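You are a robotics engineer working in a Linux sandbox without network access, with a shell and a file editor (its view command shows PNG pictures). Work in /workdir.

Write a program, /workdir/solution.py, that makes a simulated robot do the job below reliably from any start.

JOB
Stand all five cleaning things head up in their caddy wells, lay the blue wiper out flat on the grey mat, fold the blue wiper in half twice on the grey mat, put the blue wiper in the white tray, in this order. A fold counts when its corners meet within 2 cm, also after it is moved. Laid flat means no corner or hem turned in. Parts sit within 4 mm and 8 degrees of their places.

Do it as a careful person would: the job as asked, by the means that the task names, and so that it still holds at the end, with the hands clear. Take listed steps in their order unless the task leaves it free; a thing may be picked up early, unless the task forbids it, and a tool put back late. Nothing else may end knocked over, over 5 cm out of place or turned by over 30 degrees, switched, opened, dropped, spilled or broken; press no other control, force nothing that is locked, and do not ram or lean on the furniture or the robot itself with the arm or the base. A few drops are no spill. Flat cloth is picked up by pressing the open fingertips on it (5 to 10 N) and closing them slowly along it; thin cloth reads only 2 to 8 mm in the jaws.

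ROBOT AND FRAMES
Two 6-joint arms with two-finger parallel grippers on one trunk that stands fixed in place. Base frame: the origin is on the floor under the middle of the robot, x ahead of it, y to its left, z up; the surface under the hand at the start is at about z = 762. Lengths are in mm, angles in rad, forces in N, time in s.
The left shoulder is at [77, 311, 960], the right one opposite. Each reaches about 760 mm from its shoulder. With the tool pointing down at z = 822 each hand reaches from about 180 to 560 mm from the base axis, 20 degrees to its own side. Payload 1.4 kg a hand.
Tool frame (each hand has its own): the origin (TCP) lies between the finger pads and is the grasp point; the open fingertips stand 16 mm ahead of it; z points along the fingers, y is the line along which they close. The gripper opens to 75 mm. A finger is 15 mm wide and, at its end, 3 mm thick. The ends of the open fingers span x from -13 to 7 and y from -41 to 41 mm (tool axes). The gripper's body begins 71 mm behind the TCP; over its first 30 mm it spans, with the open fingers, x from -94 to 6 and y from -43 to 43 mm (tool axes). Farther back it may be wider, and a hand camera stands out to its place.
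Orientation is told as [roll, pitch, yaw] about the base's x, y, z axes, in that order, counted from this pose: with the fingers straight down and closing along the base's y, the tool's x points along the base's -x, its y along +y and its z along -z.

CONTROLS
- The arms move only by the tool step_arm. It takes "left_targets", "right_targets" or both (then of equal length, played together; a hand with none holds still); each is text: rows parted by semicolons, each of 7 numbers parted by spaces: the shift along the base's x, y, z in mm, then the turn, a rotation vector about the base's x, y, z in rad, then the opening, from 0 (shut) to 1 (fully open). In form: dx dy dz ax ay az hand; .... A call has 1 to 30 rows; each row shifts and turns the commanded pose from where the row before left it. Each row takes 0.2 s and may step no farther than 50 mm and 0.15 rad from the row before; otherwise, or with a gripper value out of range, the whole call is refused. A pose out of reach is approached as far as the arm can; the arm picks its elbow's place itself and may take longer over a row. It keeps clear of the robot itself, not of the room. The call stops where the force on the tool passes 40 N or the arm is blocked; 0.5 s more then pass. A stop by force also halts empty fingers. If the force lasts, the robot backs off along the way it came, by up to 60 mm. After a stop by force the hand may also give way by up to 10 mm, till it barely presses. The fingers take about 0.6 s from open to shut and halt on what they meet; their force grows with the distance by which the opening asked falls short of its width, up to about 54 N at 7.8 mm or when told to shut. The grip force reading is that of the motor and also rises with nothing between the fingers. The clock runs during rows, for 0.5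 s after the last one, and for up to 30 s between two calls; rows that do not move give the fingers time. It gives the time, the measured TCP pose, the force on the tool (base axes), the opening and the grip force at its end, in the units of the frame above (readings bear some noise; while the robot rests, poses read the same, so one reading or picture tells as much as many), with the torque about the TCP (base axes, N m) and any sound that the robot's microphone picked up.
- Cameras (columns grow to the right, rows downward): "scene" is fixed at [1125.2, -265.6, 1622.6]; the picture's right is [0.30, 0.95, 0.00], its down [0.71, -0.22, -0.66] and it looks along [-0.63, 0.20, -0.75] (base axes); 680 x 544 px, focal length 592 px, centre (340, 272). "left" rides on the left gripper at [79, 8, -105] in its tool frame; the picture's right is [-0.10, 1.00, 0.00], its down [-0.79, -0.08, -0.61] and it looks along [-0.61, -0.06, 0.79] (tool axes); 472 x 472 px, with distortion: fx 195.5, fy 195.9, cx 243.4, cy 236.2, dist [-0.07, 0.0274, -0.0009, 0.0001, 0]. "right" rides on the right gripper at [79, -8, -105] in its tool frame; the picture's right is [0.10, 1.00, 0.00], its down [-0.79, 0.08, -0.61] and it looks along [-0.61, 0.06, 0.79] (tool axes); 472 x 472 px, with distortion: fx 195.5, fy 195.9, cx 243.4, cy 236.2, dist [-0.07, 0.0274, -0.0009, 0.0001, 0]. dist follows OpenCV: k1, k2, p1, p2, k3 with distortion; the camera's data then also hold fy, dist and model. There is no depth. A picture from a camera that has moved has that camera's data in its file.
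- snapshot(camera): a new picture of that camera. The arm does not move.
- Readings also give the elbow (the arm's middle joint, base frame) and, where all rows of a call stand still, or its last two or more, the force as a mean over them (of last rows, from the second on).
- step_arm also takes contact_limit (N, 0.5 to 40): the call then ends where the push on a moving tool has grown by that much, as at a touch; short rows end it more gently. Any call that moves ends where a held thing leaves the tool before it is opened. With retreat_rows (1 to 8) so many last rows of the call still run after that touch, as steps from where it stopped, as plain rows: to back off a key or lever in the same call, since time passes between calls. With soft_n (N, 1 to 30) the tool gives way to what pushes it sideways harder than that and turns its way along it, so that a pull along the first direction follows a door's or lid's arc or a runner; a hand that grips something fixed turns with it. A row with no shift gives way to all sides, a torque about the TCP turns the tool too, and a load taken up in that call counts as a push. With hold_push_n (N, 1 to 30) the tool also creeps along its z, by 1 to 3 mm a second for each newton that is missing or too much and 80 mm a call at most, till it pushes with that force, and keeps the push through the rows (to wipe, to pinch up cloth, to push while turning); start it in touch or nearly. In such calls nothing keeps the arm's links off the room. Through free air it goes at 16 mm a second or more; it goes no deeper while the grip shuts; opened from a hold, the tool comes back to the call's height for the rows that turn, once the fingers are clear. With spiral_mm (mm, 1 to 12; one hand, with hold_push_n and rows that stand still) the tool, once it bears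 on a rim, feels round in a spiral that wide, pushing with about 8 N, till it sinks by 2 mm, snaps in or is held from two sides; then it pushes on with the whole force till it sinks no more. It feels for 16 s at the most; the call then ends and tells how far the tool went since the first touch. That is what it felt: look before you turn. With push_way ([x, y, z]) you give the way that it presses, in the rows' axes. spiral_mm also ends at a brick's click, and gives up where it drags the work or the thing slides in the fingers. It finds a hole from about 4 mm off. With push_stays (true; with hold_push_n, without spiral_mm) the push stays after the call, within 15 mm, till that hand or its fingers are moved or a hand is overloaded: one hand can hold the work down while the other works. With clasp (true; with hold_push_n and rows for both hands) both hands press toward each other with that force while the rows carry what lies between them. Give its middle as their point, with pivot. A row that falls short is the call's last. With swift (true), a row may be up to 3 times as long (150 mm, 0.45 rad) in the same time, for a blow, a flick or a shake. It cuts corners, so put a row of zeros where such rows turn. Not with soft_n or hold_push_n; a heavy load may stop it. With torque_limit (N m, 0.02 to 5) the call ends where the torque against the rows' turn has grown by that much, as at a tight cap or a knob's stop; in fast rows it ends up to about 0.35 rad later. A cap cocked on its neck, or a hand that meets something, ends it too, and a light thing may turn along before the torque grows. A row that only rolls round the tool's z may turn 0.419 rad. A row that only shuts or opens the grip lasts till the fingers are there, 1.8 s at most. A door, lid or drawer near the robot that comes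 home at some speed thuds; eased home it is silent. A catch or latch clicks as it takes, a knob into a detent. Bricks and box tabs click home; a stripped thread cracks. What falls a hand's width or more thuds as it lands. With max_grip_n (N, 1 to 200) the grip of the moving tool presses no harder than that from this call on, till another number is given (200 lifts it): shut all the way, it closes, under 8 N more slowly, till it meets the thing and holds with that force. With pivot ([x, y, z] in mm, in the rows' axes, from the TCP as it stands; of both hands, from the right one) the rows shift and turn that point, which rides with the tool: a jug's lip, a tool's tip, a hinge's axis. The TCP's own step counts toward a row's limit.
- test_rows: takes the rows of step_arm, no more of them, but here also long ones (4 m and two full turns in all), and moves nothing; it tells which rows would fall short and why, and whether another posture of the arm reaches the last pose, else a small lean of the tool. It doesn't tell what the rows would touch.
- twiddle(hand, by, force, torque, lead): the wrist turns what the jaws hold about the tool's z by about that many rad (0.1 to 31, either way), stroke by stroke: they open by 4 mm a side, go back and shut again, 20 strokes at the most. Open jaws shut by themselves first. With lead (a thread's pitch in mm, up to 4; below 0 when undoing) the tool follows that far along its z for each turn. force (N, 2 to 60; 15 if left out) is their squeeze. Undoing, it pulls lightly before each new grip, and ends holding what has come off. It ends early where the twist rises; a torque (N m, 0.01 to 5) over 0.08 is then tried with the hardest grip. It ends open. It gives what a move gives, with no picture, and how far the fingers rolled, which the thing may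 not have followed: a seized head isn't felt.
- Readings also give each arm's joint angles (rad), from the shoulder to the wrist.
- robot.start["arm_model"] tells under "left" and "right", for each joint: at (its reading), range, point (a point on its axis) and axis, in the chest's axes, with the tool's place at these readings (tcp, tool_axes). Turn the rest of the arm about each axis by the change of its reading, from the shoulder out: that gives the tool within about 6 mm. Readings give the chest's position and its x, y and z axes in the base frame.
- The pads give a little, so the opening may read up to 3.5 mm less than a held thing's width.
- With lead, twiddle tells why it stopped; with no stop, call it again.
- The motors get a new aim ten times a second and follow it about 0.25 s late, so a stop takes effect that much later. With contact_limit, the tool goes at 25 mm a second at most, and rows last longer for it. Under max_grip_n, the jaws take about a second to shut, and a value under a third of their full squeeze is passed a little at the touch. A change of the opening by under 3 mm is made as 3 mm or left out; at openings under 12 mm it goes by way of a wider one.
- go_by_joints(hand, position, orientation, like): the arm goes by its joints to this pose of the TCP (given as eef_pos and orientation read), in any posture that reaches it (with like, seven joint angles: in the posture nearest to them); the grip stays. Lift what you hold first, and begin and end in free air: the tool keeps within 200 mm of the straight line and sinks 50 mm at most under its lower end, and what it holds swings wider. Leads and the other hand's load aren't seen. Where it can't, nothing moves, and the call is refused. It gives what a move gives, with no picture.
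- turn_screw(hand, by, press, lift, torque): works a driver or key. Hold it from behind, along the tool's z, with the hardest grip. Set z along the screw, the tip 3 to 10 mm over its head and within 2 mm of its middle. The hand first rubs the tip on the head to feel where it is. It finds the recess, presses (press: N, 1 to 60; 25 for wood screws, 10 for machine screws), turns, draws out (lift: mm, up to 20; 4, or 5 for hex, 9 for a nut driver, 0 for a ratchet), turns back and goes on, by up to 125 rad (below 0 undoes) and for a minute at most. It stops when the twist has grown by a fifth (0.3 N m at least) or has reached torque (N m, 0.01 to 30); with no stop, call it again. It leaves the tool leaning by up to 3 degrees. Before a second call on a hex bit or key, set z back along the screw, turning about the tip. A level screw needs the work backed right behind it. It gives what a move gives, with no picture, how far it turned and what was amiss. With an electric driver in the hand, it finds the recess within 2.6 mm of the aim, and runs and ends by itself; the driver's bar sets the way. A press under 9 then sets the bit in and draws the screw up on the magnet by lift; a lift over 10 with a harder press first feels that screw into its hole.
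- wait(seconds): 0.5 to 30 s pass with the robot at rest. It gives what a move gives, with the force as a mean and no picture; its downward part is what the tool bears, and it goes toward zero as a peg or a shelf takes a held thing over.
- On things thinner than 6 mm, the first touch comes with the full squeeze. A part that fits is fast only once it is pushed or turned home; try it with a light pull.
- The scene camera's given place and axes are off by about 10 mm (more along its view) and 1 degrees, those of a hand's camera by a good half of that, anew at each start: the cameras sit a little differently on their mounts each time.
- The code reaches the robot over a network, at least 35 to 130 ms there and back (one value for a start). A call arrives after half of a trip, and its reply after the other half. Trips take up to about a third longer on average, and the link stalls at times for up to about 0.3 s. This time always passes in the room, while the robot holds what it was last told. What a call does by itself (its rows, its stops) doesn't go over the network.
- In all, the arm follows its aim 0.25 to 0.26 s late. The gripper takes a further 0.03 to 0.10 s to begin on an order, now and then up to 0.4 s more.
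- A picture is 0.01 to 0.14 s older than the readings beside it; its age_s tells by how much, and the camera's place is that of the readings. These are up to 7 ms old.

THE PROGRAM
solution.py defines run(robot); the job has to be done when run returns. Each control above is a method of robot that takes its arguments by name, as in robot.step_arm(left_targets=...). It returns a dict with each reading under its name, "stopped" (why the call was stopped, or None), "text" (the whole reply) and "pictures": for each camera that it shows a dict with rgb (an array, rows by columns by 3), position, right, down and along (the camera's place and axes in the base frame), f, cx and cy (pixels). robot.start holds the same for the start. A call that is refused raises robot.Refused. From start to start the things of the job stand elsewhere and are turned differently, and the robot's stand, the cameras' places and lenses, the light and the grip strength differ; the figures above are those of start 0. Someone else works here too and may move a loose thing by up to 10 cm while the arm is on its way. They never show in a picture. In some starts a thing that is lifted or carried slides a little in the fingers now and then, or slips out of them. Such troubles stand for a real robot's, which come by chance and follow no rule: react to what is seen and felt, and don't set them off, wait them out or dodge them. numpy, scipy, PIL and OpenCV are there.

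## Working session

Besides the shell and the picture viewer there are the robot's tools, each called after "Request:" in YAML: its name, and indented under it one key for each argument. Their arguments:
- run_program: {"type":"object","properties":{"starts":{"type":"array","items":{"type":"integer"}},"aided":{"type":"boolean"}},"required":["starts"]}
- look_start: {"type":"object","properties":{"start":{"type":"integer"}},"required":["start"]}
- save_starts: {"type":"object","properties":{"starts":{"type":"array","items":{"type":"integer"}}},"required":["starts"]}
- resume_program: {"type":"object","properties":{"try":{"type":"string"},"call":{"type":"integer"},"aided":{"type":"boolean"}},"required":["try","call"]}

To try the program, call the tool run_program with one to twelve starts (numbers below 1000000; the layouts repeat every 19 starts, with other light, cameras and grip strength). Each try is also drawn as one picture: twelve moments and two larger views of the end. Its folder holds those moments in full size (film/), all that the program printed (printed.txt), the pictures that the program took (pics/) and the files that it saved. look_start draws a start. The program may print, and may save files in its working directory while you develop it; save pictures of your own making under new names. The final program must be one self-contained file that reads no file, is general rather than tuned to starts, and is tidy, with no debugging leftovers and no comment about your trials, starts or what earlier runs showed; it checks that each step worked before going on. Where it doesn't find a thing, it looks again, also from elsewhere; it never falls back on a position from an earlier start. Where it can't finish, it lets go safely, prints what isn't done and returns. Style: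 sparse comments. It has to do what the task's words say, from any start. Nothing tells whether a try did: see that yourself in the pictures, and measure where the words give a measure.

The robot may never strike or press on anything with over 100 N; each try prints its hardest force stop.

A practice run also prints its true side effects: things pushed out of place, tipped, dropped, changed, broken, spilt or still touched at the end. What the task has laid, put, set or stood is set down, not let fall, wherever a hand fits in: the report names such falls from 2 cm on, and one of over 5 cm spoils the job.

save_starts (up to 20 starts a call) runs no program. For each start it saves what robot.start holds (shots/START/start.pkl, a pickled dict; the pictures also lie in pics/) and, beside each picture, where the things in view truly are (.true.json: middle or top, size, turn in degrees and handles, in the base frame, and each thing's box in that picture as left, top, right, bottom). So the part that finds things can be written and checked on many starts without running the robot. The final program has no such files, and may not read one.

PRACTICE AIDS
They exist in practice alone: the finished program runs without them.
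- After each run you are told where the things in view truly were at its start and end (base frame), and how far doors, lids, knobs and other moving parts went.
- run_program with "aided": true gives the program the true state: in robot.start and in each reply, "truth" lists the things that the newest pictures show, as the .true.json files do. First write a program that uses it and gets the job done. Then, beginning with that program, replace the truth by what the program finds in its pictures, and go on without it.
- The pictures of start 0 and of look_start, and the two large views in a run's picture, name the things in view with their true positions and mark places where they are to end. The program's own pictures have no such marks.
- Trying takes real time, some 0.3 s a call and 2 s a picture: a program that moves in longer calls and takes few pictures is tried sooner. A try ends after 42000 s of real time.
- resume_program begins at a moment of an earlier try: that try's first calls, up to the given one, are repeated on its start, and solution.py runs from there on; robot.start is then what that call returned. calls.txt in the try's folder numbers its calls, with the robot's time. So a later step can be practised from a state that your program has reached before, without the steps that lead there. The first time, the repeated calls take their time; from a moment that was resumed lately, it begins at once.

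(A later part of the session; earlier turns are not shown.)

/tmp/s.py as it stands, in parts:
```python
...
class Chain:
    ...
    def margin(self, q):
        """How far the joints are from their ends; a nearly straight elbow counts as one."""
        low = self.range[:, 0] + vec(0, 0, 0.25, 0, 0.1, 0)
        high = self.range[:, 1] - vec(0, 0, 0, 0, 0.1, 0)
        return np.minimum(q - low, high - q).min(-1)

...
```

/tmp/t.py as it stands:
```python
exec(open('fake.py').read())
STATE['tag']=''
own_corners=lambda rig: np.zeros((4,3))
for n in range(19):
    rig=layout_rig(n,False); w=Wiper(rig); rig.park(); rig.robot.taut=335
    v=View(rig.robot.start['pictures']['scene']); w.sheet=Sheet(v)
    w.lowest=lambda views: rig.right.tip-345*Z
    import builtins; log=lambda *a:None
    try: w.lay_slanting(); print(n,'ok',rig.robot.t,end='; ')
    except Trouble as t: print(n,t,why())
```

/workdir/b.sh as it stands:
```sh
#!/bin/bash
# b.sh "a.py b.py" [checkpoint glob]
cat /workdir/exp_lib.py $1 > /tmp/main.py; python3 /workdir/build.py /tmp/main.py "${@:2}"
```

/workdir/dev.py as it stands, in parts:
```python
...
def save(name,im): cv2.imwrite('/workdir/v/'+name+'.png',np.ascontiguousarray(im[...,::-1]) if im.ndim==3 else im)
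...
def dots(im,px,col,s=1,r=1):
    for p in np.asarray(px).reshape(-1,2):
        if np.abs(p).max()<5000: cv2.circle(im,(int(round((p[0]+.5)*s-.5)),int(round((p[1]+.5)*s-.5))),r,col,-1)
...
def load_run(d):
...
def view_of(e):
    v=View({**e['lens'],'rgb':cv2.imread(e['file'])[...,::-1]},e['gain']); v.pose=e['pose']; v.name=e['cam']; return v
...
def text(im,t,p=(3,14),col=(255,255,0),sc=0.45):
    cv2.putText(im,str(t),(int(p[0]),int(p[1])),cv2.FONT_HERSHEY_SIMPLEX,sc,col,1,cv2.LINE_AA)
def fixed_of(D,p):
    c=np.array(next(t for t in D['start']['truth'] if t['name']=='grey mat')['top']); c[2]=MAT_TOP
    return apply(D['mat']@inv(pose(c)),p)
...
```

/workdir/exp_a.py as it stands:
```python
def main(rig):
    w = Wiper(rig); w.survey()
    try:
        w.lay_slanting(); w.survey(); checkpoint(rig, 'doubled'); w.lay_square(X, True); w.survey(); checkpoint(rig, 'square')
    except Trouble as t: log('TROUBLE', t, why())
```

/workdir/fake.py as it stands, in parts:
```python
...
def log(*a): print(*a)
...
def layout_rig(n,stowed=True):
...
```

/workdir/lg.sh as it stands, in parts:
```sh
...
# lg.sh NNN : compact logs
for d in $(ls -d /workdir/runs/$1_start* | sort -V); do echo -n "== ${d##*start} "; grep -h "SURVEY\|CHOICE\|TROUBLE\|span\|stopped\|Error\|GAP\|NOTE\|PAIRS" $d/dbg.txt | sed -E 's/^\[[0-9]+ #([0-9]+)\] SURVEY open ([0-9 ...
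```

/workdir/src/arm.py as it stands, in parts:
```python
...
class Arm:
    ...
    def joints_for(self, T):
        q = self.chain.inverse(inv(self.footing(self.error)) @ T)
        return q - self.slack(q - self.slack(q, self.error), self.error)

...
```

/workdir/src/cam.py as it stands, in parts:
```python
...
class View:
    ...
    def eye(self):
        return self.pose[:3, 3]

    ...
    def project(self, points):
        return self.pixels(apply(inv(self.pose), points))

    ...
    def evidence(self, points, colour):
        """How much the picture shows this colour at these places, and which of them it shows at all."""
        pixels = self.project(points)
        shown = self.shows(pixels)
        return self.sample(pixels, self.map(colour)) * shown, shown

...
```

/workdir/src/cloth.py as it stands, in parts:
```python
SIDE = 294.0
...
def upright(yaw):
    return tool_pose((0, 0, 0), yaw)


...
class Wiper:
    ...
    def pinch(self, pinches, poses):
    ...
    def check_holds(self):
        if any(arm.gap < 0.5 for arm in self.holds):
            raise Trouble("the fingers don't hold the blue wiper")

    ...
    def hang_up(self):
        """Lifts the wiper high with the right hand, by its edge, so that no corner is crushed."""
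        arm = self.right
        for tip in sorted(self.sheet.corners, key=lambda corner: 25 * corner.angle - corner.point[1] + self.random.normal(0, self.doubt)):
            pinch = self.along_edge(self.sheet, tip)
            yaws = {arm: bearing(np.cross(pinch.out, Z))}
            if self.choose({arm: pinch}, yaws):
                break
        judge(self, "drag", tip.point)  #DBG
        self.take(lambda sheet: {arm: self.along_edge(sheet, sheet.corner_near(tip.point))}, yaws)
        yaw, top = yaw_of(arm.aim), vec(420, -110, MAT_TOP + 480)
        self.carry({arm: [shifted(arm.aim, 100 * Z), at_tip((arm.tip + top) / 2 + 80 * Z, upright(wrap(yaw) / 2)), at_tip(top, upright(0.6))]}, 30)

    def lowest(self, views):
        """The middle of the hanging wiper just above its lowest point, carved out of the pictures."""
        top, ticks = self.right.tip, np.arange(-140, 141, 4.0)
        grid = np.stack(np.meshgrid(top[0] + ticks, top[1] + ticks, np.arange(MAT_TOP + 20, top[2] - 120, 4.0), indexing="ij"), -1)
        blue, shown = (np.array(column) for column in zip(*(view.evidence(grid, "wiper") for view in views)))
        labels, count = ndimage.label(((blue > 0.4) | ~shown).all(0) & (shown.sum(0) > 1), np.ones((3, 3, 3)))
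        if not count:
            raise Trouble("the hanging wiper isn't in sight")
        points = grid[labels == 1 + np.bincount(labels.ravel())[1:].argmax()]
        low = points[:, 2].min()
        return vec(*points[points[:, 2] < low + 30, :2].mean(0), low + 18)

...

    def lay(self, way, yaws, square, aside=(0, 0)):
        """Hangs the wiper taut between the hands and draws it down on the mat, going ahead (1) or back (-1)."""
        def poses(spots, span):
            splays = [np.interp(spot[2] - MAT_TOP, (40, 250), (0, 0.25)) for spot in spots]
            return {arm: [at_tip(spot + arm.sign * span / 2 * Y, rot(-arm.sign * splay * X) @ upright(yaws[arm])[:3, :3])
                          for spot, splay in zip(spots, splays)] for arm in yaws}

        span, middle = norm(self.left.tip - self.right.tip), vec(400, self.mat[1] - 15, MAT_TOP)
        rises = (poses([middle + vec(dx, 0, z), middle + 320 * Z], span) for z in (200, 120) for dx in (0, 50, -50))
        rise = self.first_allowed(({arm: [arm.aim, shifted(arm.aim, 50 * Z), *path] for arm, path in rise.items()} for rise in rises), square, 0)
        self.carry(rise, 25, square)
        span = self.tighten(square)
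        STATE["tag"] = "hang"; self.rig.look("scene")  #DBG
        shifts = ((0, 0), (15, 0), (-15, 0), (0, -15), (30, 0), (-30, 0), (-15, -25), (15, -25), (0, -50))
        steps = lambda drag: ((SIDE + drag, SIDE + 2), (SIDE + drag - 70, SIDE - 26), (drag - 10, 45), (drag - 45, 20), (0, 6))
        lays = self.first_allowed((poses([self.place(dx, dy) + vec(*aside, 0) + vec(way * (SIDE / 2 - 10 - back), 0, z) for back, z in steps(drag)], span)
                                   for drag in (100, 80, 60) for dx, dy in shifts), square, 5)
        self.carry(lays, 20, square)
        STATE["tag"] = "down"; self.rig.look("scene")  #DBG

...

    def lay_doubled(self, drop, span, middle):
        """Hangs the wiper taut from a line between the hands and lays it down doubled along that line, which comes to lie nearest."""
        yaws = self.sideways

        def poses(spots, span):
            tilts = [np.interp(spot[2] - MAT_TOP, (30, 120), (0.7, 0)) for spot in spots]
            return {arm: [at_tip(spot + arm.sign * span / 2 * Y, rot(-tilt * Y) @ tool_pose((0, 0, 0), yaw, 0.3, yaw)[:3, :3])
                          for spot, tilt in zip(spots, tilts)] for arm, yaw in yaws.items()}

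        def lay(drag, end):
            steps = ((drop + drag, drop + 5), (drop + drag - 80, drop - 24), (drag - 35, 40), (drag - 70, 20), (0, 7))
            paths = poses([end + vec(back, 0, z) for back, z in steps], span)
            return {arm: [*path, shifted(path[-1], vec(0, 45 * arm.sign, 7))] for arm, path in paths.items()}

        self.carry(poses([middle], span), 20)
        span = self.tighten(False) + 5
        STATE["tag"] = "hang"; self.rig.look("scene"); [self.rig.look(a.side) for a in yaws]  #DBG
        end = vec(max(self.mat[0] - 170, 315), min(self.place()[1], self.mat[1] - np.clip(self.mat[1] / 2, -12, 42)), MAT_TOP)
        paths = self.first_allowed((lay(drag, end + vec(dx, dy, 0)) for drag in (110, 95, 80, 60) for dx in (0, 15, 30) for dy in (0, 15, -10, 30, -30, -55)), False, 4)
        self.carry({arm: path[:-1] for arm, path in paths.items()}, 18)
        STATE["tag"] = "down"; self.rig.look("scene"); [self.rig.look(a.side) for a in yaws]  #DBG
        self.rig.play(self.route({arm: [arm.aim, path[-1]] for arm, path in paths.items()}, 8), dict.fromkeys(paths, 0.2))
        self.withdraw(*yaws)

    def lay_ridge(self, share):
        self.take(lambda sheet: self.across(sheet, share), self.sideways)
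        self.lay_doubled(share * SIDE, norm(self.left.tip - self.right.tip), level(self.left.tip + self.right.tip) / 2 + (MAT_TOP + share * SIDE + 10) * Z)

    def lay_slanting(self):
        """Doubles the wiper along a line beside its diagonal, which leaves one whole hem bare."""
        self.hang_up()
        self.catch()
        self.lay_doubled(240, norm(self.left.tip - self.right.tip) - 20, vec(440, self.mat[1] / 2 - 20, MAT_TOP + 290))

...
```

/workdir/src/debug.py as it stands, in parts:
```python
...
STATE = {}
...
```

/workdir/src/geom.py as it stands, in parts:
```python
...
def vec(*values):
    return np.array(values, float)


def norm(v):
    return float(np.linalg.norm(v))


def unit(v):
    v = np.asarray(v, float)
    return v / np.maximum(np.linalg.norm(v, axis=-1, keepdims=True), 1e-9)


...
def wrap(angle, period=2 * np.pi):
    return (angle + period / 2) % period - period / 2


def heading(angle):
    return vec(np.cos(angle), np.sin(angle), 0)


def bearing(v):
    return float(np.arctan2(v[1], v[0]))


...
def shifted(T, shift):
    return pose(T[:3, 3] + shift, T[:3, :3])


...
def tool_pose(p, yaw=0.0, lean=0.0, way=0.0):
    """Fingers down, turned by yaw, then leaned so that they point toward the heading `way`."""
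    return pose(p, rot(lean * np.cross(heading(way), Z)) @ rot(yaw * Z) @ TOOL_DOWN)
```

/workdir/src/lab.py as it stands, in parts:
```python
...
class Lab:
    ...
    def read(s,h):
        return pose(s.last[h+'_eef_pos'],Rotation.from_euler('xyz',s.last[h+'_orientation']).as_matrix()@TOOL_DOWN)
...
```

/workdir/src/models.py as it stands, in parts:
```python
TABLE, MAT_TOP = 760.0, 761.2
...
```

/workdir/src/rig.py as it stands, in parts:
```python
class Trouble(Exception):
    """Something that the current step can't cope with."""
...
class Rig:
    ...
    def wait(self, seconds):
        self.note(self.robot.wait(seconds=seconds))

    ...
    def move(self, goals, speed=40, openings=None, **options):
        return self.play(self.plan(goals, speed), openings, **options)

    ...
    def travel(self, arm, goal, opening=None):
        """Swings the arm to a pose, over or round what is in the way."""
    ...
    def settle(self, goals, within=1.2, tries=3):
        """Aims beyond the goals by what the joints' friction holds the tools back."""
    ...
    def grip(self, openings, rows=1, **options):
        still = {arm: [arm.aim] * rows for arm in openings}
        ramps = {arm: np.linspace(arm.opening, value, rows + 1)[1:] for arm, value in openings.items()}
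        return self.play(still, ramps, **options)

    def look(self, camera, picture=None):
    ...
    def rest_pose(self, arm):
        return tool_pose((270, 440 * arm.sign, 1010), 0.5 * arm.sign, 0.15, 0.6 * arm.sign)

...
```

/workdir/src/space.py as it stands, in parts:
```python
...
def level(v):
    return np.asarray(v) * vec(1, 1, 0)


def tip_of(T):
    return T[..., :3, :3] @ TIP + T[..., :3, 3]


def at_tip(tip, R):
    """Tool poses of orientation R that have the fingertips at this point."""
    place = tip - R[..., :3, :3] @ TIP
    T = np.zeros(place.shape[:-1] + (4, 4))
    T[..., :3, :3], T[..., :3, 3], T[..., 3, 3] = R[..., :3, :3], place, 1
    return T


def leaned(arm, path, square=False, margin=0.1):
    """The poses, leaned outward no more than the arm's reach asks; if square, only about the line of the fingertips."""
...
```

View /workdir/v/a.png

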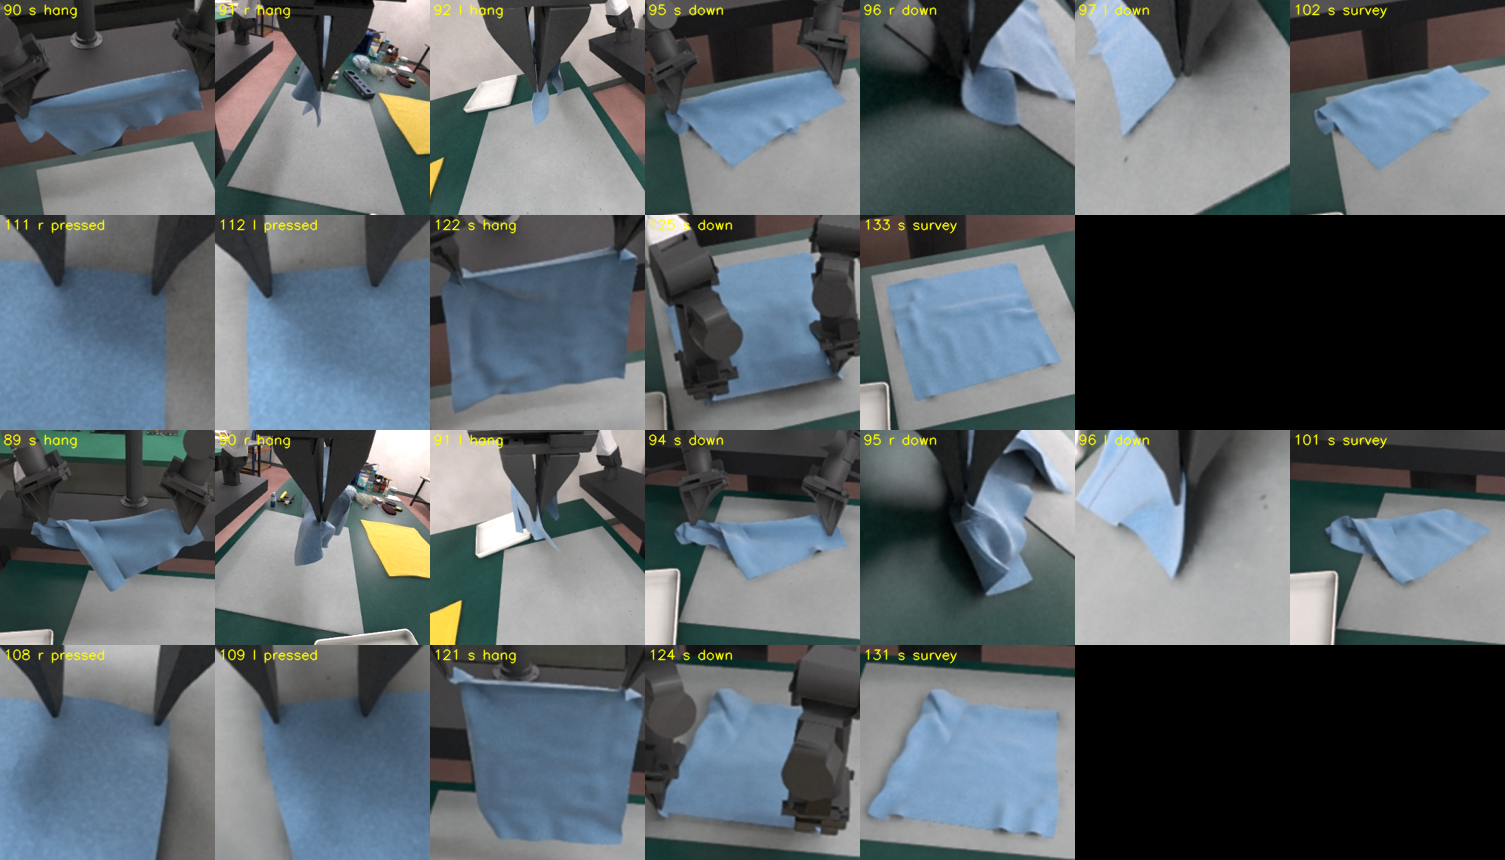

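```bash
cd /workdir
python3 - <<'EOF'
s=open('src/cloth.py').read()
def cut(s,first,last):
    a=s.index(first); b=s.index(last,a); return s[:a],s[b:]
s=s.replace("yaws = {arm: bearing(np.cross(pinch.out, Z))}","yaws = {arm: bearing(np.cross(Z, pinch.out))}")
s=s.replace("upright(wrap(yaw) / 2)), at_tip(top, upright(0.6))]}, 30)","upright(wrap(yaw) / 2)), at_tip(top, upright(-0.1))]}, 30)")
a,b=cut(s,"    def lowest(","    def lay(self")
s=a+'''    def hanging(self, view, centre):
        """The hanging wiper's picture, cast on an upright plane through this point; and that plane's level axis."""
        across = unit(np.cross(centre - view.eye, Z))
        heights, runs = np.arange(MAT_TOP + 40, self.right.tip[2] - 90, 2.0), np.arange(-130, 131, 2.0)
        grid = level(centre) + heights[:, None, None] * Z + runs[:, None] * across
        labels, count = ndimage.label(view.evidence(grid, "wiper")[0] > 0.5)
        if not count:
            raise Trouble("the hanging wiper isn't in sight")
        return grid[labels == 1 + np.bincount(labels.ravel())[1:].argmax()], across

    def lowest(self, views, guess):
        """Where the views' rays through the wiper's lowest point meet, and by how much they miss."""
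        rays = []
        for view in views:
            points = self.hanging(view, guess)[0]
            rays.append(unit(points[points[:, 2] < points[:, 2].min() + 5].mean(0) - view.eye))
        asides = [np.eye(3) - np.outer(ray, ray) for ray in rays]
        tip = np.linalg.solve(sum(asides) + 0.003 * np.eye(3), sum(aside @ view.eye for aside, view in zip(asides, views)) + 0.003 * guess)
        return tip, max(norm(aside @ (tip - view.eye)) for aside, view in zip(asides, views))

    def section(self, views, point):
        """The middle, the length and the heading of the wiper's level section near this point."""
        axes, ends = [], []
        for view in views:
            points, across = self.hanging(view, point)
            runs = (points[np.abs(points[:, 2] - point[2]) < 4] - point) @ across
            if not len(runs):
                raise Trouble("the hanging wiper isn't in sight")
            axes.append(across[:2])
            ends.append((runs.min(), runs.max()))
        middle = np.linalg.lstsq(np.r_[axes, 0.2 * np.eye(2)], np.r_[np.mean(ends, 1), 0, 0], rcond=None)[0]
        widths = np.ptp(ends, axis=1)
        chords = [(length, way) for length in range(50, 101, 10) for way in np.arange(-3, 0, 0.1)]
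        length, way = min(chords, key=lambda chord: norm(np.hypot(chord[0] * (axes @ heading(chord[1])[:2]), 22) - widths) + abs(chord[0] - 75) / 5)
        log("NOTE section", widths.round(), middle.round(), length, round(way, 1))  #DBG
        return point + vec(*middle, 0), length, way

    def catch(self):
        """Takes the hanging wiper in the left hand, by its edge just above the lowest corner."""
        rig, arm, views, tip = self.rig, self.left, [], self.right.tip - 300 * Z
        facing = lambda point, way, back: at_tip(point - back * heading(way), tool_pose((0, 0, 0), way, 1.4, way)[:3, :3])
        STATE["tag"] = "air"  #DBG
        for way in (-2.1, -1.45, -0.8):
            rig.travel(arm, facing(tip + 60 * Z, way, 125), 1.0)
            rig.wait(0.5)
            views.append(rig.look(arm.side))
            tip, miss = self.lowest(views, tip)
        rig.look("scene"); log("NOTE tip", (tip - self.right.tip).round(), "miss %.0f" % miss, (own_corners(rig) - tip).round().astype(int).tolist())  #DBG
        middle, length, way = self.section(views, tip + 48 * Z)
        edge = middle - (length / 2 - 20) * heading(way)
        way = np.clip(way, -2.1, -0.8)
        rig.travel(arm, facing(edge, way, 70))
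        rig.settle({arm: facing(edge, way, 70)}, 3, 1)
        rig.move({arm: shifted(arm.aim, 70 * heading(way))}, 14)
        rig.look(arm.side)  #DBG
        rig.grip({arm: 0.0}, 6)
        rig.look(arm.side); log("NOTE caught", arm.gap, (own_corners(rig) - arm.tip).round().astype(int).tolist() if rig.look("scene") else "")  #DBG
        self.holds[arm] = None
        self.check_holds()

'''+b
s=s.replace('''    def lay_doubled(self, drop, span, middle):''','''    def lay_doubled(self, yaws, drop, span, middle):''')
s=s.replace('''nearest."""
        yaws = self.sideways

''','''nearest."""
''')
s=s.replace("tool_pose((0, 0, 0), yaw, 0.3, yaw)[:3, :3])\n                          for spot, tilt","tool_pose((0, 0, 0), yaw, 0.3 * (yaws is self.sideways), yaw)[:3, :3])\n                          for spot, tilt")
s=s.replace("self.lay_doubled(share * SIDE,","self.lay_doubled(self.sideways, share * SIDE,")
s=s.replace("self.lay_doubled(240,","self.lay_doubled({self.right: -1.2, self.left: -np.pi / 2}, 245,")
s=s.replace("for dx in (0, 15, 30) for dy in (0, 15, -10, 30, -30, -55))","for dx in (0, 15, 30, 50) for dy in (0, 15, -10, 30, -30, 55, -55))")
open('src/cloth.py','w').write(s)
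EOF
sed -i 's/w.lowest=lambda views: rig.right.tip-345\*Z/w.lowest=lambda views,g: (rig.right.tip-300*Z,0); w.section=lambda v,p:(p,75,-1.5)/' /tmp/t.py; python3 /tmp/t.py; ./b.sh exp_a.py
```

```text
0 there is no free way for the left arm l reach -0.51 18/32 j3 beam 161 room 140 alcohol dispenser apart 138
1 there is no free way for the left arm l reach -0.50 18/32 j3 beam 161 room 140 alcohol dispenser apart 138
2 there is no free way for the left arm l reach -0.51 18/32 j3 beam 161 room 140 alcohol dispenser apart 138
3 there is no free way for the left arm l reach -0.50 18/32 j3 beam 161 room 140 alcohol dispenser apart 138
4 there is no free way for the left arm l reach -0.51 18/32 j3 beam 161 room 140 alcohol dispenser apart 137
5 there is no free way for the left arm l reach -0.51 18/32 j3 beam 161 room 140 alcohol dispenser apart 138
6 there is no free way for the left arm l reach -0.51 18/32 j3 beam 161 room 140 alcohol dispenser apart 138
7 there is no free way for the left arm l reach -0.51 18/32 j3 beam 161 room 140 alcohol dispenser apart 138
8 there is no free way for the left arm l reach -0.51 18/32 j3 beam 161 room 140 alcohol dispenser apart 138
9 there is no free way for the left arm l reach -0.51 18/32 j3 beam 161 room 140 alcohol dispenser apart 138
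10 there is no free way for the left arm l reach -0.52 18/32 j3 beam 161 room 140 alcohol dispenser apart 138
11 there is no free way for the left arm l reach -0.53 18/32 j3 beam 161 room 140 alcohol dispenser apart 137
12 there is no free way for the left arm l reach -0.51 18/32 j3 beam 161 room 140 alcohol dispenser apart 138
13 there is no free way for the left arm l reach -0.50 18/32 j3 beam 161 room 140 alcohol dispenser apart 138
14 there is no free way for the left arm l reach -0.51 18/32 j3 beam 161 room 140 alcohol dispenser apart 138
15 there is no free way for the left arm l reach -0.51 18/32 j3 beam 161 room 140 alcohol dispenser apart 137
16 there is no free way for the left arm l reach -0.52 18/32 j3 beam 161 room 140 alcohol dispenser apart 138
17 there is no free way for the left arm l reach -0.51 18/32 j3 beam 161 room 140 alcohol dispenser apart 138
18 there is no free way for the left arm l reach -0.50 18/32 j3 beam 161 room 140 alcohol dispenser apart 138
```

```bash
cd /workdir && cat > /tmp/r.py <<'EOF'
exec(open('fake.py').read())
rig=layout_rig(0); R,L=rig.right,rig.left
print(L.chain.range.round(2).tolist())
for x,y,z in ((420,-110,230),(460,-140,230),(480,-60,230),(420,-200,230)):
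  for lean in (1.2,1.4):
    out=[]
    for h in (-0.6,-0.8,-1.2,-1.57,-1.8,-2.1):
      for back in (125,0):
        T=at_tip(vec(x,y,MAT_TOP+z)-back*heading(h),tool_pose((0,0,0),h,lean,h)[:3,:3]); q=L.joints_for(T)
        out.append('%.2f'%(L.chain.margin(q)))
      out[-1]+=' |'
    T=leaned(R,at_tip(vec(x,y,MAT_TOP+470),upright(-0.1)))[0]
    print('L',x,y,z,lean,' '.join(out),'R %.2f/%.2f'%(np.arccos(-T[2,2]),R.chain.margin(R.joints_for(T))))
T=at_tip(vec(420,-110,MAT_TOP+240)-125*heading(-2.1),tool_pose((0,0,0),-2.1,1.4,-2.1)[:3,:3]); print(L.joints_for(T), L.joints_for(rig.rest_pose(L)))
EOF
python3 /tmp/r.py
```

```text
[[-2.58, 3.02], [-1.54, 2.06], [0.03, 3.05], [-1.54, 1.54], [0.03, 3.11], [-2.06, 2.06]]
L 420 -110 230 1.2 0.74 1.12 | 0.67 1.15 | 0.80 0.99 | 0.37 0.57 | 0.24 0.37 | -1.05 -0.76 | R 0.90/0.18
L 420 -110 230 1.4 0.54 0.92 | 0.46 0.89 | 0.60 0.94 | 0.21 0.47 | 0.04 0.22 | -1.05 -0.50 | R 0.90/0.18
L 460 -140 230 1.2 0.90 1.15 | 0.84 1.37 | 0.83 0.98 | 0.39 0.57 | 0.25 0.37 | -1.05 -1.05 | R 0.95/0.26
L 460 -140 230 1.4 0.70 0.99 | 0.64 0.96 | 0.76 0.93 | 0.25 0.48 | 0.05 0.23 | -1.05 -1.05 | R 0.95/0.26
L 480 -60 230 1.2 0.70 1.19 | 0.70 1.19 | 0.62 0.82 | 0.28 0.44 | -0.35 0.28 | -1.05 -1.05 | R 1.05/0.40
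L 480 -60 230 1.4 0.50 0.91 | 0.50 0.90 | 0.52 0.76 | 0.09 0.32 | -0.69 0.10 | -1.13 -1.05 | R 1.05/0.40
L 420 -200 230 1.2 0.88 1.01 | 0.95 1.24 | 0.99 1.12 | 0.52 0.70 | 0.31 0.47 | -1.05 -1.05 | R 0.90/0.19
L 420 -200 230 1.4 0.81 0.97 | 0.75 1.01 | 0.79 1.02 | 0.40 0.62 | 0.15 0.36 | -1.05 -0.46 | R 0.90/0.19
[ 0.29  1.3  -0.76  2.55  0.28 -2.53] [-0.57 -0.04  1.73  1.3   1.58 -0.07]
```

```bash
cd /workdir && sed -i 's/for way in (-2.1, -1.45, -0.8):/for way in (-1.7, -0.5, -1.1):/; s/way = np.clip(way, -2.1, -0.8)/way = np.clip(way, -1.7, -0.6)/; s/vec(420, -110, MAT_TOP + 480)/vec(440, -150, MAT_TOP + 480)/; s/at_tip(top, upright(-0.1))/at_tip(top, upright(0.4))/; s/np.arange(-3, 0, 0.1)/np.arange(-2.7, 0.4, 0.1)/' src/cloth.py && python3 /tmp/t.py; ./b.sh exp_a.py
```

```text
0 ok 58.800000000000026; 1 ok 60.70000000000002; 2 ok 56.10000000000002; 3 ok 59.90000000000002; 4 ok 58.50000000000002; 5 ok 59.10000000000002; 6 ok 57.20000000000002; 7 ok 59.50000000000003; 8 ok 60.10000000000002; 9 ok 59.70000000000003; 10 ok 58.50000000000002; 11 ok 58.30000000000002; 12 ok 60.80000000000002; 13 ok 58.90000000000002; 14 ok 58.90000000000002; 15 ok 60.10000000000002; 16 ok 57.40000000000002; 17 ok 58.10000000000002; 18 ok 57.30000000000002; 
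```

Request:
run_program:
  starts: [0,2,3,5,7,9,10,13]
  aided: true

```text
start 0: the program ran to its end; ended at 216 s after 135 calls; force stops 0; side effects: none; picture: runs/055_start0/film.png
truly, at the start (base frame, mm): cleaning caddy middle [390.0, 441.0, 778.0], turned -166.0 degrees; alcohol dispenser middle [415.0, 206.0, 806.0], turned 11.0 degrees; swab tube middle [405.0, 326.0, 803.0], turned 45.0 degrees; flux pen middle [266.0, 281.0, 767.0], turned 1.0 degrees; board brush middle [335.0, 279.0, 776.0], turned 3.0 degrees; cleaning gel bottle middle [536.0, 252.0, 804.0], turned 68.0 degrees; blue wiper middle [356.0, -339.0, 783.0], its own corners [[290.0, -286.0, 769.0], [348.0, -405.0, 761.0], [368.0, -409.0, 761.0], [383.0, -223.0, 763.0]], 27% lying open; grey mat top [455.0, -50.0, 762.0], turned -90.0 degrees; wiper tray top [600.0, -375.0, 764.0], turned -90.0 degrees; white tray middle [600.0, -375.0, 772.0], turned -90.0 degrees
truly, at the end (base frame, mm): cleaning caddy middle [390.0, 441.0, 778.0], turned -166.0 degrees; alcohol dispenser middle [415.0, 206.0, 806.0], turned 11.0 degrees; swab tube middle [405.0, 326.0, 803.0], turned 45.0 degrees; flux pen middle [266.0, 281.0, 767.0], turned 1.0 degrees; board brush middle [335.0, 279.0, 776.0], turned 3.0 degrees; cleaning gel bottle middle [536.0, 252.0, 804.0], turned 68.0 degrees; blue wiper middle [538.0, -14.0, 773.0], its own corners [[484.0, -78.0, 764.0], [448.0, 94.0, 785.0], [468.0, 87.0, 766.0], [474.0, -79.0, 771.0]], 26% lying open; grey mat top [455.0, -50.0, 762.0], turned -90.0 degrees; wiper tray top [600.0, -375.0, 764.0], turned -90.0 degrees; white tray middle [600.0, -375.0, 772.0], turned -90.0 degrees

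start 2: the program ran to its end; ended at 130 s after 80 calls; force stops 0; side effects: esd wiper is still touched; picture: runs/055_start2/film.png
truly, at the start (base frame, mm): cleaning caddy middle [511.0, 219.0, 779.0], turned 111.0 degrees; alcohol dispenser middle [398.0, 198.0, 806.0], turned 71.0 degrees; swab tube middle [390.0, 267.0, 803.0], turned -8.0 degrees; flux pen middle [243.0, 273.0, 777.0], turned -3.0 degrees; board brush middle [286.0, 275.0, 776.0], turned 0.0 degrees; cleaning gel bottle middle [275.0, 395.0, 804.0], turned 141.0 degrees; blue wiper middle [301.0, -392.0, 778.0], its own corners [[234.0, -342.0, 761.0], [266.0, -470.0, 788.0], [317.0, -462.0, 772.0], [351.0, -276.0, 761.0]], 30% lying open; grey mat top [405.0, -50.0, 762.0], turned -90.0 degrees; wiper tray top [571.0, -380.0, 764.0], turned -95.0 degrees; white tray middle [571.0, -380.0, 772.0], turned -95.0 degrees
truly, at the end (base frame, mm): cleaning caddy middle [511.0, 219.0, 779.0], turned 111.0 degrees; alcohol dispenser middle [398.0, 198.0, 806.0], turned 71.0 degrees; swab tube middle [390.0, 267.0, 803.0], turned -8.0 degrees; flux pen middle [243.0, 273.0, 777.0], turned -3.0 degrees; board brush middle [286.0, 275.0, 776.0], turned 0.0 degrees; cleaning gel bottle middle [275.0, 395.0, 804.0], turned 141.0 degrees; blue wiper middle [437.0, -159.0, 1082.0], its own corners [[415.0, -184.0, 1085.0], [485.0, -144.0, 907.0], [423.0, -176.0, 958.0], [455.0, -183.0, 1217.0]], 14% lying open; grey mat top [405.0, -50.0, 762.0], turned -90.0 degrees; wiper tray top [571.0, -380.0, 764.0], turned -95.0 degrees; white tray middle [571.0, -380.0, 772.0], turned -95.0 degrees

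start 3: the program ran to its end; ended at 204 s after 133 calls; force stops 0; side effects: none; picture: runs/055_start3/film.png
truly, at the start (base frame, mm): cleaning caddy middle [514.0, 508.0, 778.0], turned 103.0 degrees; alcohol dispenser middle [524.0, 282.0, 806.0], turned -141.0 degrees; swab tube middle [414.0, 513.0, 803.0], turned -1.0 degrees; flux pen middle [347.0, 408.0, 767.0], turned 15.0 degrees; board brush middle [293.0, 379.0, 776.0], turned 3.0 degrees; cleaning gel bottle middle [409.0, 344.0, 804.0], turned 85.0 degrees; blue wiper middle [289.0, -260.0, 779.0], its own corners [[230.0, -208.0, 761.0], [260.0, -343.0, 761.0], [331.0, -325.0, 774.0], [337.0, -153.0, 761.0]], 27% lying open; grey mat top [405.0, 50.0, 762.0], turned -90.0 degrees; wiper tray top [628.0, -277.0, 764.0], turned -88.0 degrees
truly, at the end (base frame, mm): cleaning caddy middle [514.0, 508.0, 778.0], turned 103.0 degrees; alcohol dispenser middle [524.0, 282.0, 806.0], turned -141.0 degrees; swab tube middle [414.0, 513.0, 803.0], turned -1.0 degrees; flux pen middle [347.0, 408.0, 767.0], turned 15.0 degrees; board brush middle [293.0, 379.0, 776.0], turned 3.0 degrees; cleaning gel bottle middle [409.0, 344.0, 804.0], turned 85.0 degrees; blue wiper middle [419.0, 37.0, 763.0], its own corners [[279.0, 184.0, 763.0], [572.0, 178.0, 763.0], [561.0, -113.0, 763.0], [280.0, -106.0, 763.0]], 98% lying open; grey mat top [405.0, 50.0, 762.0], turned -90.0 degrees; wiper tray top [628.0, -277.0, 764.0], turned -88.0 degrees

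start 5: the program ran to its end; ended at 202 s after 129 calls; force stops 0; side effects: none; picture: runs/055_start5/film.png
truly, at the start (base frame, mm): cleaning caddy middle [617.0, 363.0, 778.0], turned 118.0 degrees; alcohol dispenser middle [532.0, 200.0, 808.0], turned 84.0 degrees; swab tube middle [348.0, 455.0, 803.0], turned -98.0 degrees; flux pen middle [433.0, 408.0, 767.0], turned 12.0 degrees; board brush middle [386.0, 326.0, 776.0], turned 0.0 degrees; cleaning gel bottle middle [488.0, 325.0, 804.0], turned 19.0 degrees; blue wiper middle [406.0, -305.0, 781.0], its own corners [[349.0, -243.0, 763.0], [373.0, -376.0, 776.0], [420.0, -378.0, 782.0], [451.0, -212.0, 761.0]], 26% lying open; grey mat top [505.0, 0.0, 762.0], turned -90.0 degrees; wiper tray top [650.0, -325.0, 764.0], turned -90.0 degrees
truly, at the end (base frame, mm): cleaning caddy middle [617.0, 363.0, 778.0], turned 118.0 degrees; alcohol dispenser middle [532.0, 200.0, 808.0], turned 84.0 degrees; swab tube middle [348.0, 455.0, 803.0], turned -98.0 degrees; flux pen middle [433.0, 408.0, 767.0], turned 12.0 degrees; board brush middle [386.0, 326.0, 776.0], turned 0.0 degrees; cleaning gel bottle middle [488.0, 325.0, 804.0], turned 19.0 degrees; blue wiper middle [500.0, -28.0, 763.0], its own corners [[353.0, -167.0, 763.0], [361.0, 127.0, 763.0], [648.0, 111.0, 763.0], [646.0, -175.0, 763.0]], 96% lying open; grey mat top [505.0, 0.0, 762.0], turned -90.0 degrees; wiper tray top [650.0, -325.0, 764.0], turned -90.0 degrees

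start 7: the program ran to its end; ended at 206 s after 130 calls; force stops 0; side effects: none; picture: runs/055_start7/film.png
truly, at the start (base frame, mm): cleaning caddy middle [527.0, 471.0, 778.0], turned -147.0 degrees; alcohol dispenser middle [405.0, 338.0, 806.0], turned -57.0 degrees; swab tube middle [371.0, 465.0, 803.0], turned -90.0 degrees; flux pen middle [244.0, 432.0, 777.0], turned 0.0 degrees; board brush middle [288.0, 425.0, 776.0], turned -3.0 degrees; cleaning gel bottle middle [229.0, 342.0, 804.0], turned -93.0 degrees; blue wiper middle [313.0, -239.0, 779.0], its own corners [[264.0, -199.0, 761.0], [279.0, -318.0, 770.0], [318.0, -296.0, 789.0], [380.0, -165.0, 761.0]], 27% lying open; grey mat top [405.0, 100.0, 762.0], turned -90.0 degrees; wiper tray top [618.0, -209.0, 764.0], turned -77.0 degrees; white tray middle [618.0, -209.0, 772.0], turned -77.0 degrees
truly, at the end (base frame, mm): cleaning caddy middle [527.0, 471.0, 778.0], turned -147.0 degrees; alcohol dispenser middle [405.0, 338.0, 806.0], turned -57.0 degrees; swab tube middle [371.0, 465.0, 803.0], turned -90.0 degrees; flux pen middle [244.0, 432.0, 777.0], turned 0.0 degrees; board brush middle [288.0, 425.0, 776.0], turned -3.0 degrees; cleaning gel bottle middle [229.0, 342.0, 804.0], turned -93.0 degrees; blue wiper middle [421.0, 84.0, 763.0], its own corners [[556.0, -70.0, 763.0], [577.0, 221.0, 764.0], [285.0, 237.0, 763.0], [266.0, -52.0, 763.0]], 97% lying open; grey mat top [405.0, 100.0, 762.0], turned -90.0 degrees; wiper tray top [618.0, -209.0, 764.0], turned -77.0 degrees

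start 9: the program ran to its end; ended at 204 s after 132 calls; force stops 0; side effects: none; picture: runs/055_start9/film.png
truly, at the start (base frame, mm): cleaning caddy middle [579.0, 476.0, 778.0], turned 77.0 degrees; alcohol dispenser middle [437.0, 350.0, 806.0], turned -117.0 degrees; swab tube middle [455.0, 484.0, 803.0], turned -92.0 degrees; flux pen middle [294.0, 432.0, 777.0], turned 0.0 degrees; board brush middle [336.0, 426.0, 776.0], turned 0.0 degrees; cleaning gel bottle middle [435.0, 537.0, 804.0], turned -179.0 degrees; blue wiper middle [342.0, -263.0, 778.0], its own corners [[303.0, -215.0, 766.0], [286.0, -331.0, 761.0], [356.0, -329.0, 803.0], [406.0, -142.0, 761.0]], 32% lying open; grey mat top [455.0, 100.0, 762.0], turned -90.0 degrees; wiper tray top [611.0, -238.0, 764.0], turned -89.0 degrees
truly, at the end (base frame, mm): cleaning caddy middle [579.0, 476.0, 778.0], turned 77.0 degrees; alcohol dispenser middle [437.0, 350.0, 806.0], turned -117.0 degrees; swab tube middle [455.0, 484.0, 803.0], turned -92.0 degrees; flux pen middle [294.0, 432.0, 777.0], turned 0.0 degrees; board brush middle [336.0, 426.0, 776.0], turned 0.0 degrees; cleaning gel bottle middle [435.0, 537.0, 804.0], turned -179.0 degrees; blue wiper middle [443.0, 78.0, 764.0], its own corners [[579.0, -71.0, 763.0], [595.0, 222.0, 763.0], [300.0, 225.0, 763.0], [308.0, -60.0, 781.0]], 94% lying open; grey mat top [455.0, 100.0, 762.0], turned -90.0 degrees; wiper tray top [611.0, -238.0, 764.0], turned -89.0 degrees

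start 10: the program ran to its end; ended at 202 s after 128 calls; force stops 0; side effects: none; picture: runs/055_start10/film.png
truly, at the start (base frame, mm): cleaning caddy middle [661.0, 266.0, 779.0], turned 94.0 degrees; alcohol dispenser middle [456.0, 257.0, 806.0], turned -16.0 degrees; swab tube middle [484.0, 482.0, 803.0], turned 68.0 degrees; flux pen middle [294.0, 332.0, 777.0], turned 0.0 degrees; board brush middle [344.0, 331.0, 776.0], turned 5.0 degrees; cleaning gel bottle middle [520.0, 406.0, 804.0], turned 41.0 degrees; blue wiper middle [315.0, -343.0, 777.0], its own corners [[275.0, -294.0, 761.0], [264.0, -423.0, 761.0], [301.0, -407.0, 786.0], [389.0, -263.0, 761.0]], 28% lying open; grey mat top [455.0, 0.0, 762.0], turned -90.0 degrees; wiper tray top [613.0, -331.0, 764.0], turned -87.0 degrees; white tray middle [613.0, -331.0, 772.0], turned -87.0 degrees
truly, at the end (base frame, mm): cleaning caddy middle [661.0, 266.0, 779.0], turned 94.0 degrees; alcohol dispenser middle [456.0, 257.0, 806.0], turned -16.0 degrees; swab tube middle [484.0, 482.0, 803.0], turned 68.0 degrees; flux pen middle [294.0, 332.0, 777.0], turned 0.0 degrees; board brush middle [344.0, 331.0, 776.0], turned 5.0 degrees; cleaning gel bottle middle [520.0, 406.0, 804.0], turned 41.0 degrees; blue wiper middle [444.0, -32.0, 763.0], its own corners [[305.0, -181.0, 763.0], [295.0, 112.0, 763.0], [584.0, 118.0, 763.0], [598.0, -170.0, 763.0]], 96% lying open; grey mat top [455.0, 0.0, 762.0], turned -90.0 degrees; wiper tray top [613.0, -331.0, 764.0], turned -87.0 degrees; white tray middle [613.0, -331.0, 772.0], turned -87.0 degrees

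start 13: the program ran to its end; ended at 196 s after 129 calls; force stops 0; side effects: none; picture: runs/055_start13/film.png
truly, at the start (base frame, mm): cleaning caddy middle [658.0, 316.0, 778.0], turned -65.0 degrees; alcohol dispenser middle [515.0, 245.0, 806.0], turned -79.0 degrees; swab tube middle [537.0, 345.0, 803.0], turned 89.0 degrees; flux pen middle [469.0, 361.0, 767.0], turned -5.0 degrees; board brush middle [381.0, 330.0, 776.0], turned -2.0 degrees; cleaning gel bottle middle [382.0, 481.0, 804.0], turned 139.0 degrees; blue wiper middle [385.0, -301.0, 778.0], its own corners [[336.0, -234.0, 761.0], [346.0, -344.0, 770.0], [442.0, -408.0, 760.0], [436.0, -193.0, 763.0]], 35% lying open; grey mat top [505.0, 0.0, 762.0], turned -90.0 degrees; wiper tray top [698.0, -326.0, 764.0], turned -97.0 degrees
truly, at the end (base frame, mm): cleaning caddy middle [658.0, 316.0, 778.0], turned -65.0 degrees; alcohol dispenser middle [515.0, 245.0, 806.0], turned -79.0 degrees; swab tube middle [537.0, 345.0, 803.0], turned 89.0 degrees; flux pen middle [469.0, 361.0, 767.0], turned -5.0 degrees; board brush middle [381.0, 330.0, 776.0], turned -2.0 degrees; cleaning gel bottle middle [382.0, 481.0, 804.0], turned 139.0 degrees; blue wiper middle [488.0, -28.0, 764.0], its own corners [[350.0, 116.0, 763.0], [628.0, 124.0, 763.0], [638.0, -165.0, 766.0], [384.0, -152.0, 763.0]], 95% lying open; grey mat top [505.0, 0.0, 762.0], turned -90.0 degrees; wiper tray top [698.0, -326.0, 764.0], turned -97.0 degrees
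```

```bash
cd /workdir; for s in 0 2 3 5 7 9 10 13; do echo == $s; grep -h -E "NOTE|TROUBLE|span|Error|CHOICE hem" runs/055_start$s/dbg.txt | cut -c1-170 | sed -E 's/^\[[0-9]+ #[0-9]+\] //; s/span ([0-9]+).*/s\1/; s/NOTE //' | tr '\n' ';'; echo; done; cat > sa.py <<'EOF'
exec(open('dev.py').read())
# sa.py run : hanging pictures and surveys, a row for each start
ims=[]; S=int(sys.argv[2]) if len(sys.argv)>2 else 190; N=8
for d in sorted(glob.glob('runs/'+sys.argv[1]),key=lambda d:int(d.split('start')[1])):
  D=load_run(d); row=[]; L=D['log']
  air=[e for e in L if e['tag']=='air' and e['cam']!='scene']; sur=[e for e in L if e['tag']=='survey' and e['cam']=='scene']
  pick=[e for e in L if e['tag']=='lifted'][:1]+air[0:1]+air[2:5]+[e for e in L if e['tag']=='hang' and e['cam']=='scene'][:1]+sur[1:3]
  for e in pick:
    v=view_of(e); w=next((x for x in e['truth'] if x['name']=='blue wiper'),None)
    if e['tag'] in('pressed','lifted'): c=v.project(tip_of(e['tools'][e['cam']])).astype(int); h=90
    elif w:
        P=v.project(fixed_of(D,np.array(w['own_corners'])))
        if e['cam']!='scene': P=P[np.argsort(np.array(w['own_corners'])[:,2])[:3]]
        c=((P.max(0)+P.min(0))/2).astype(int); h=int(np.clip(np.abs(P-c).max()+20,60,170))
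    else: c=np.array([236,236]); h=200
    c=np.clip(c,h,[v.width-h,v.height-h]); im=cv2.resize(np.clip(v.image[c[1]-h:c[1]+h,c[0]-h:c[0]+h]*1.2,0,255).astype(np.uint8),(S,S),interpolation=cv2.INTER_AREA)
    P=(v.project(fixed_of(D,np.array(w['own_corners'])))-c+h)*S/2/h if w and e['tag']!='lifted' else []
    if e['cam']!='scene': im=np.ascontiguousarray(im[::-1,::-1]); P=[S-p for p in P]
    for k,p in enumerate(P): dots(im,p,(255,0,0),r=1); text(im,k,np.clip(p+3,-99,999),(255,60,60),0.4)
    text(im,f"{d.split('start')[1]} {e['n']} {e['cam'][0]}"); row.append(im)
  ims+=row+[row[0]*0]*(N-len(row))
save('a',grid(ims,N))
EOF
rm -f v/a.png; python3 sa.py '055_*'
```

```text
== 0
tip [ -34.   39. -290.] miss 1 [[55, -65, 139], [4, 4, -7], [32, -32, 31], [50, -90, 232]];section [ 82. 104.  88.] [ 12. -36.] 100 -2.6;caught 2.2 [[8, -60, 90], [10, 13, -59], [3, -9, -27], [7, -69, 179]];s264;CHOICE hem [3 0] [68. 88.];s255;
== 2
tip [  31.   38. -314.] miss 22 [[-44, -80, 159], [10, 9, -19], [-38, -62, 32], [-1, -68, 289]];section [102. 108. 120.] [-25. -47.] 100 -2.6;caught 0.2 [[-49, -42, 109], [21, -1, -69], [-42, -34, -18], [-8, -41, 241]];TROUBLE the fingers don't hold the blue wiper l reach 0.21 5/6 j4 beam 181 room 140 alcohol dispenser apart 188;
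== 3
tip [ -50.   20. -304.] miss 2 [[75, -60, 130], [3, -1, -8], [24, -27, 80], [101, -32, 282]];section [ 40. 106.  92.] [18. -6.] 100 -2.3;caught 1.4 [[33, -111, 94], [-10, -32, -55], [-18, -50, 33], [59, -55, 235]];s304;CHOICE hem [2 1] [2. 2.];s222;
== 5
tip [ -58.   20. -316.] miss 1 [[105, -62, 176], [-2, 4, -10], [61, -38, 31], [104, -40, 289]];section [78. 68. 64.] [ 26. -22.] 80 0.2;caught 2.1 [[106, -25, 126], [2, -7, -54], [66, -14, -16], [104, -8, 242]];s316;CHOICE hem [3 2] [8. 7.];s202;
== 7
tip [ -44.   24. -295.] miss 3 [[57, 16, 106], [-2, 4, -10], [72, -84, 71], [101, -44, 266]];section [74. 64. 86.] [ 18. -21.] 80 0.3;caught 2.2 [[57, 49, 58], [-12, 22, -53], [88, -42, 25], [104, -14, 218]];s295;CHOICE hem [0 1] [8. 2.];s220;
== 9
tip [ -36.   19. -284.] miss 18 [[108, -46, 118], [7, 1, -25], [-22, -51, 48], [68, -33, 235]];section [138.  34.  98.] [9. 7.] 100 -0.2;caught 2.0 [[129, -58, 68], [27, -13, -75], [-1, -59, -2], [91, -46, 186]];s312;CHOICE hem [0 1] [4. 4.];s217;
== 10
tip [ -49.   -4. -314.] miss 21 [[67, -3, 112], [-6, 6, -17], [24, 15, 53], [82, -24, 277]];section [66. 92. 42.] [21. -4.] 100 -1.4;caught 1.9 [[46, -59, 69], [-4, -15, -66], [16, -14, 3], [64, -52, 228]];s310;CHOICE hem [3 2] [4. 2.];s207;
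== 13
tip [ -18.   41. -336.] miss 4 [[9, -75, 163], [3, 2, -8], [-11, -44, 58], [40, -56, 292]];section [ 58. 104.  96.] [ -0. -25.] 100 -2.4;caught 1.8 [[-13, -75, 112], [14, -5, -54], [-36, -46, 6], [19, -51, 239]];s330;CHOICE hem [2 1] [2. 1.];s221;
```

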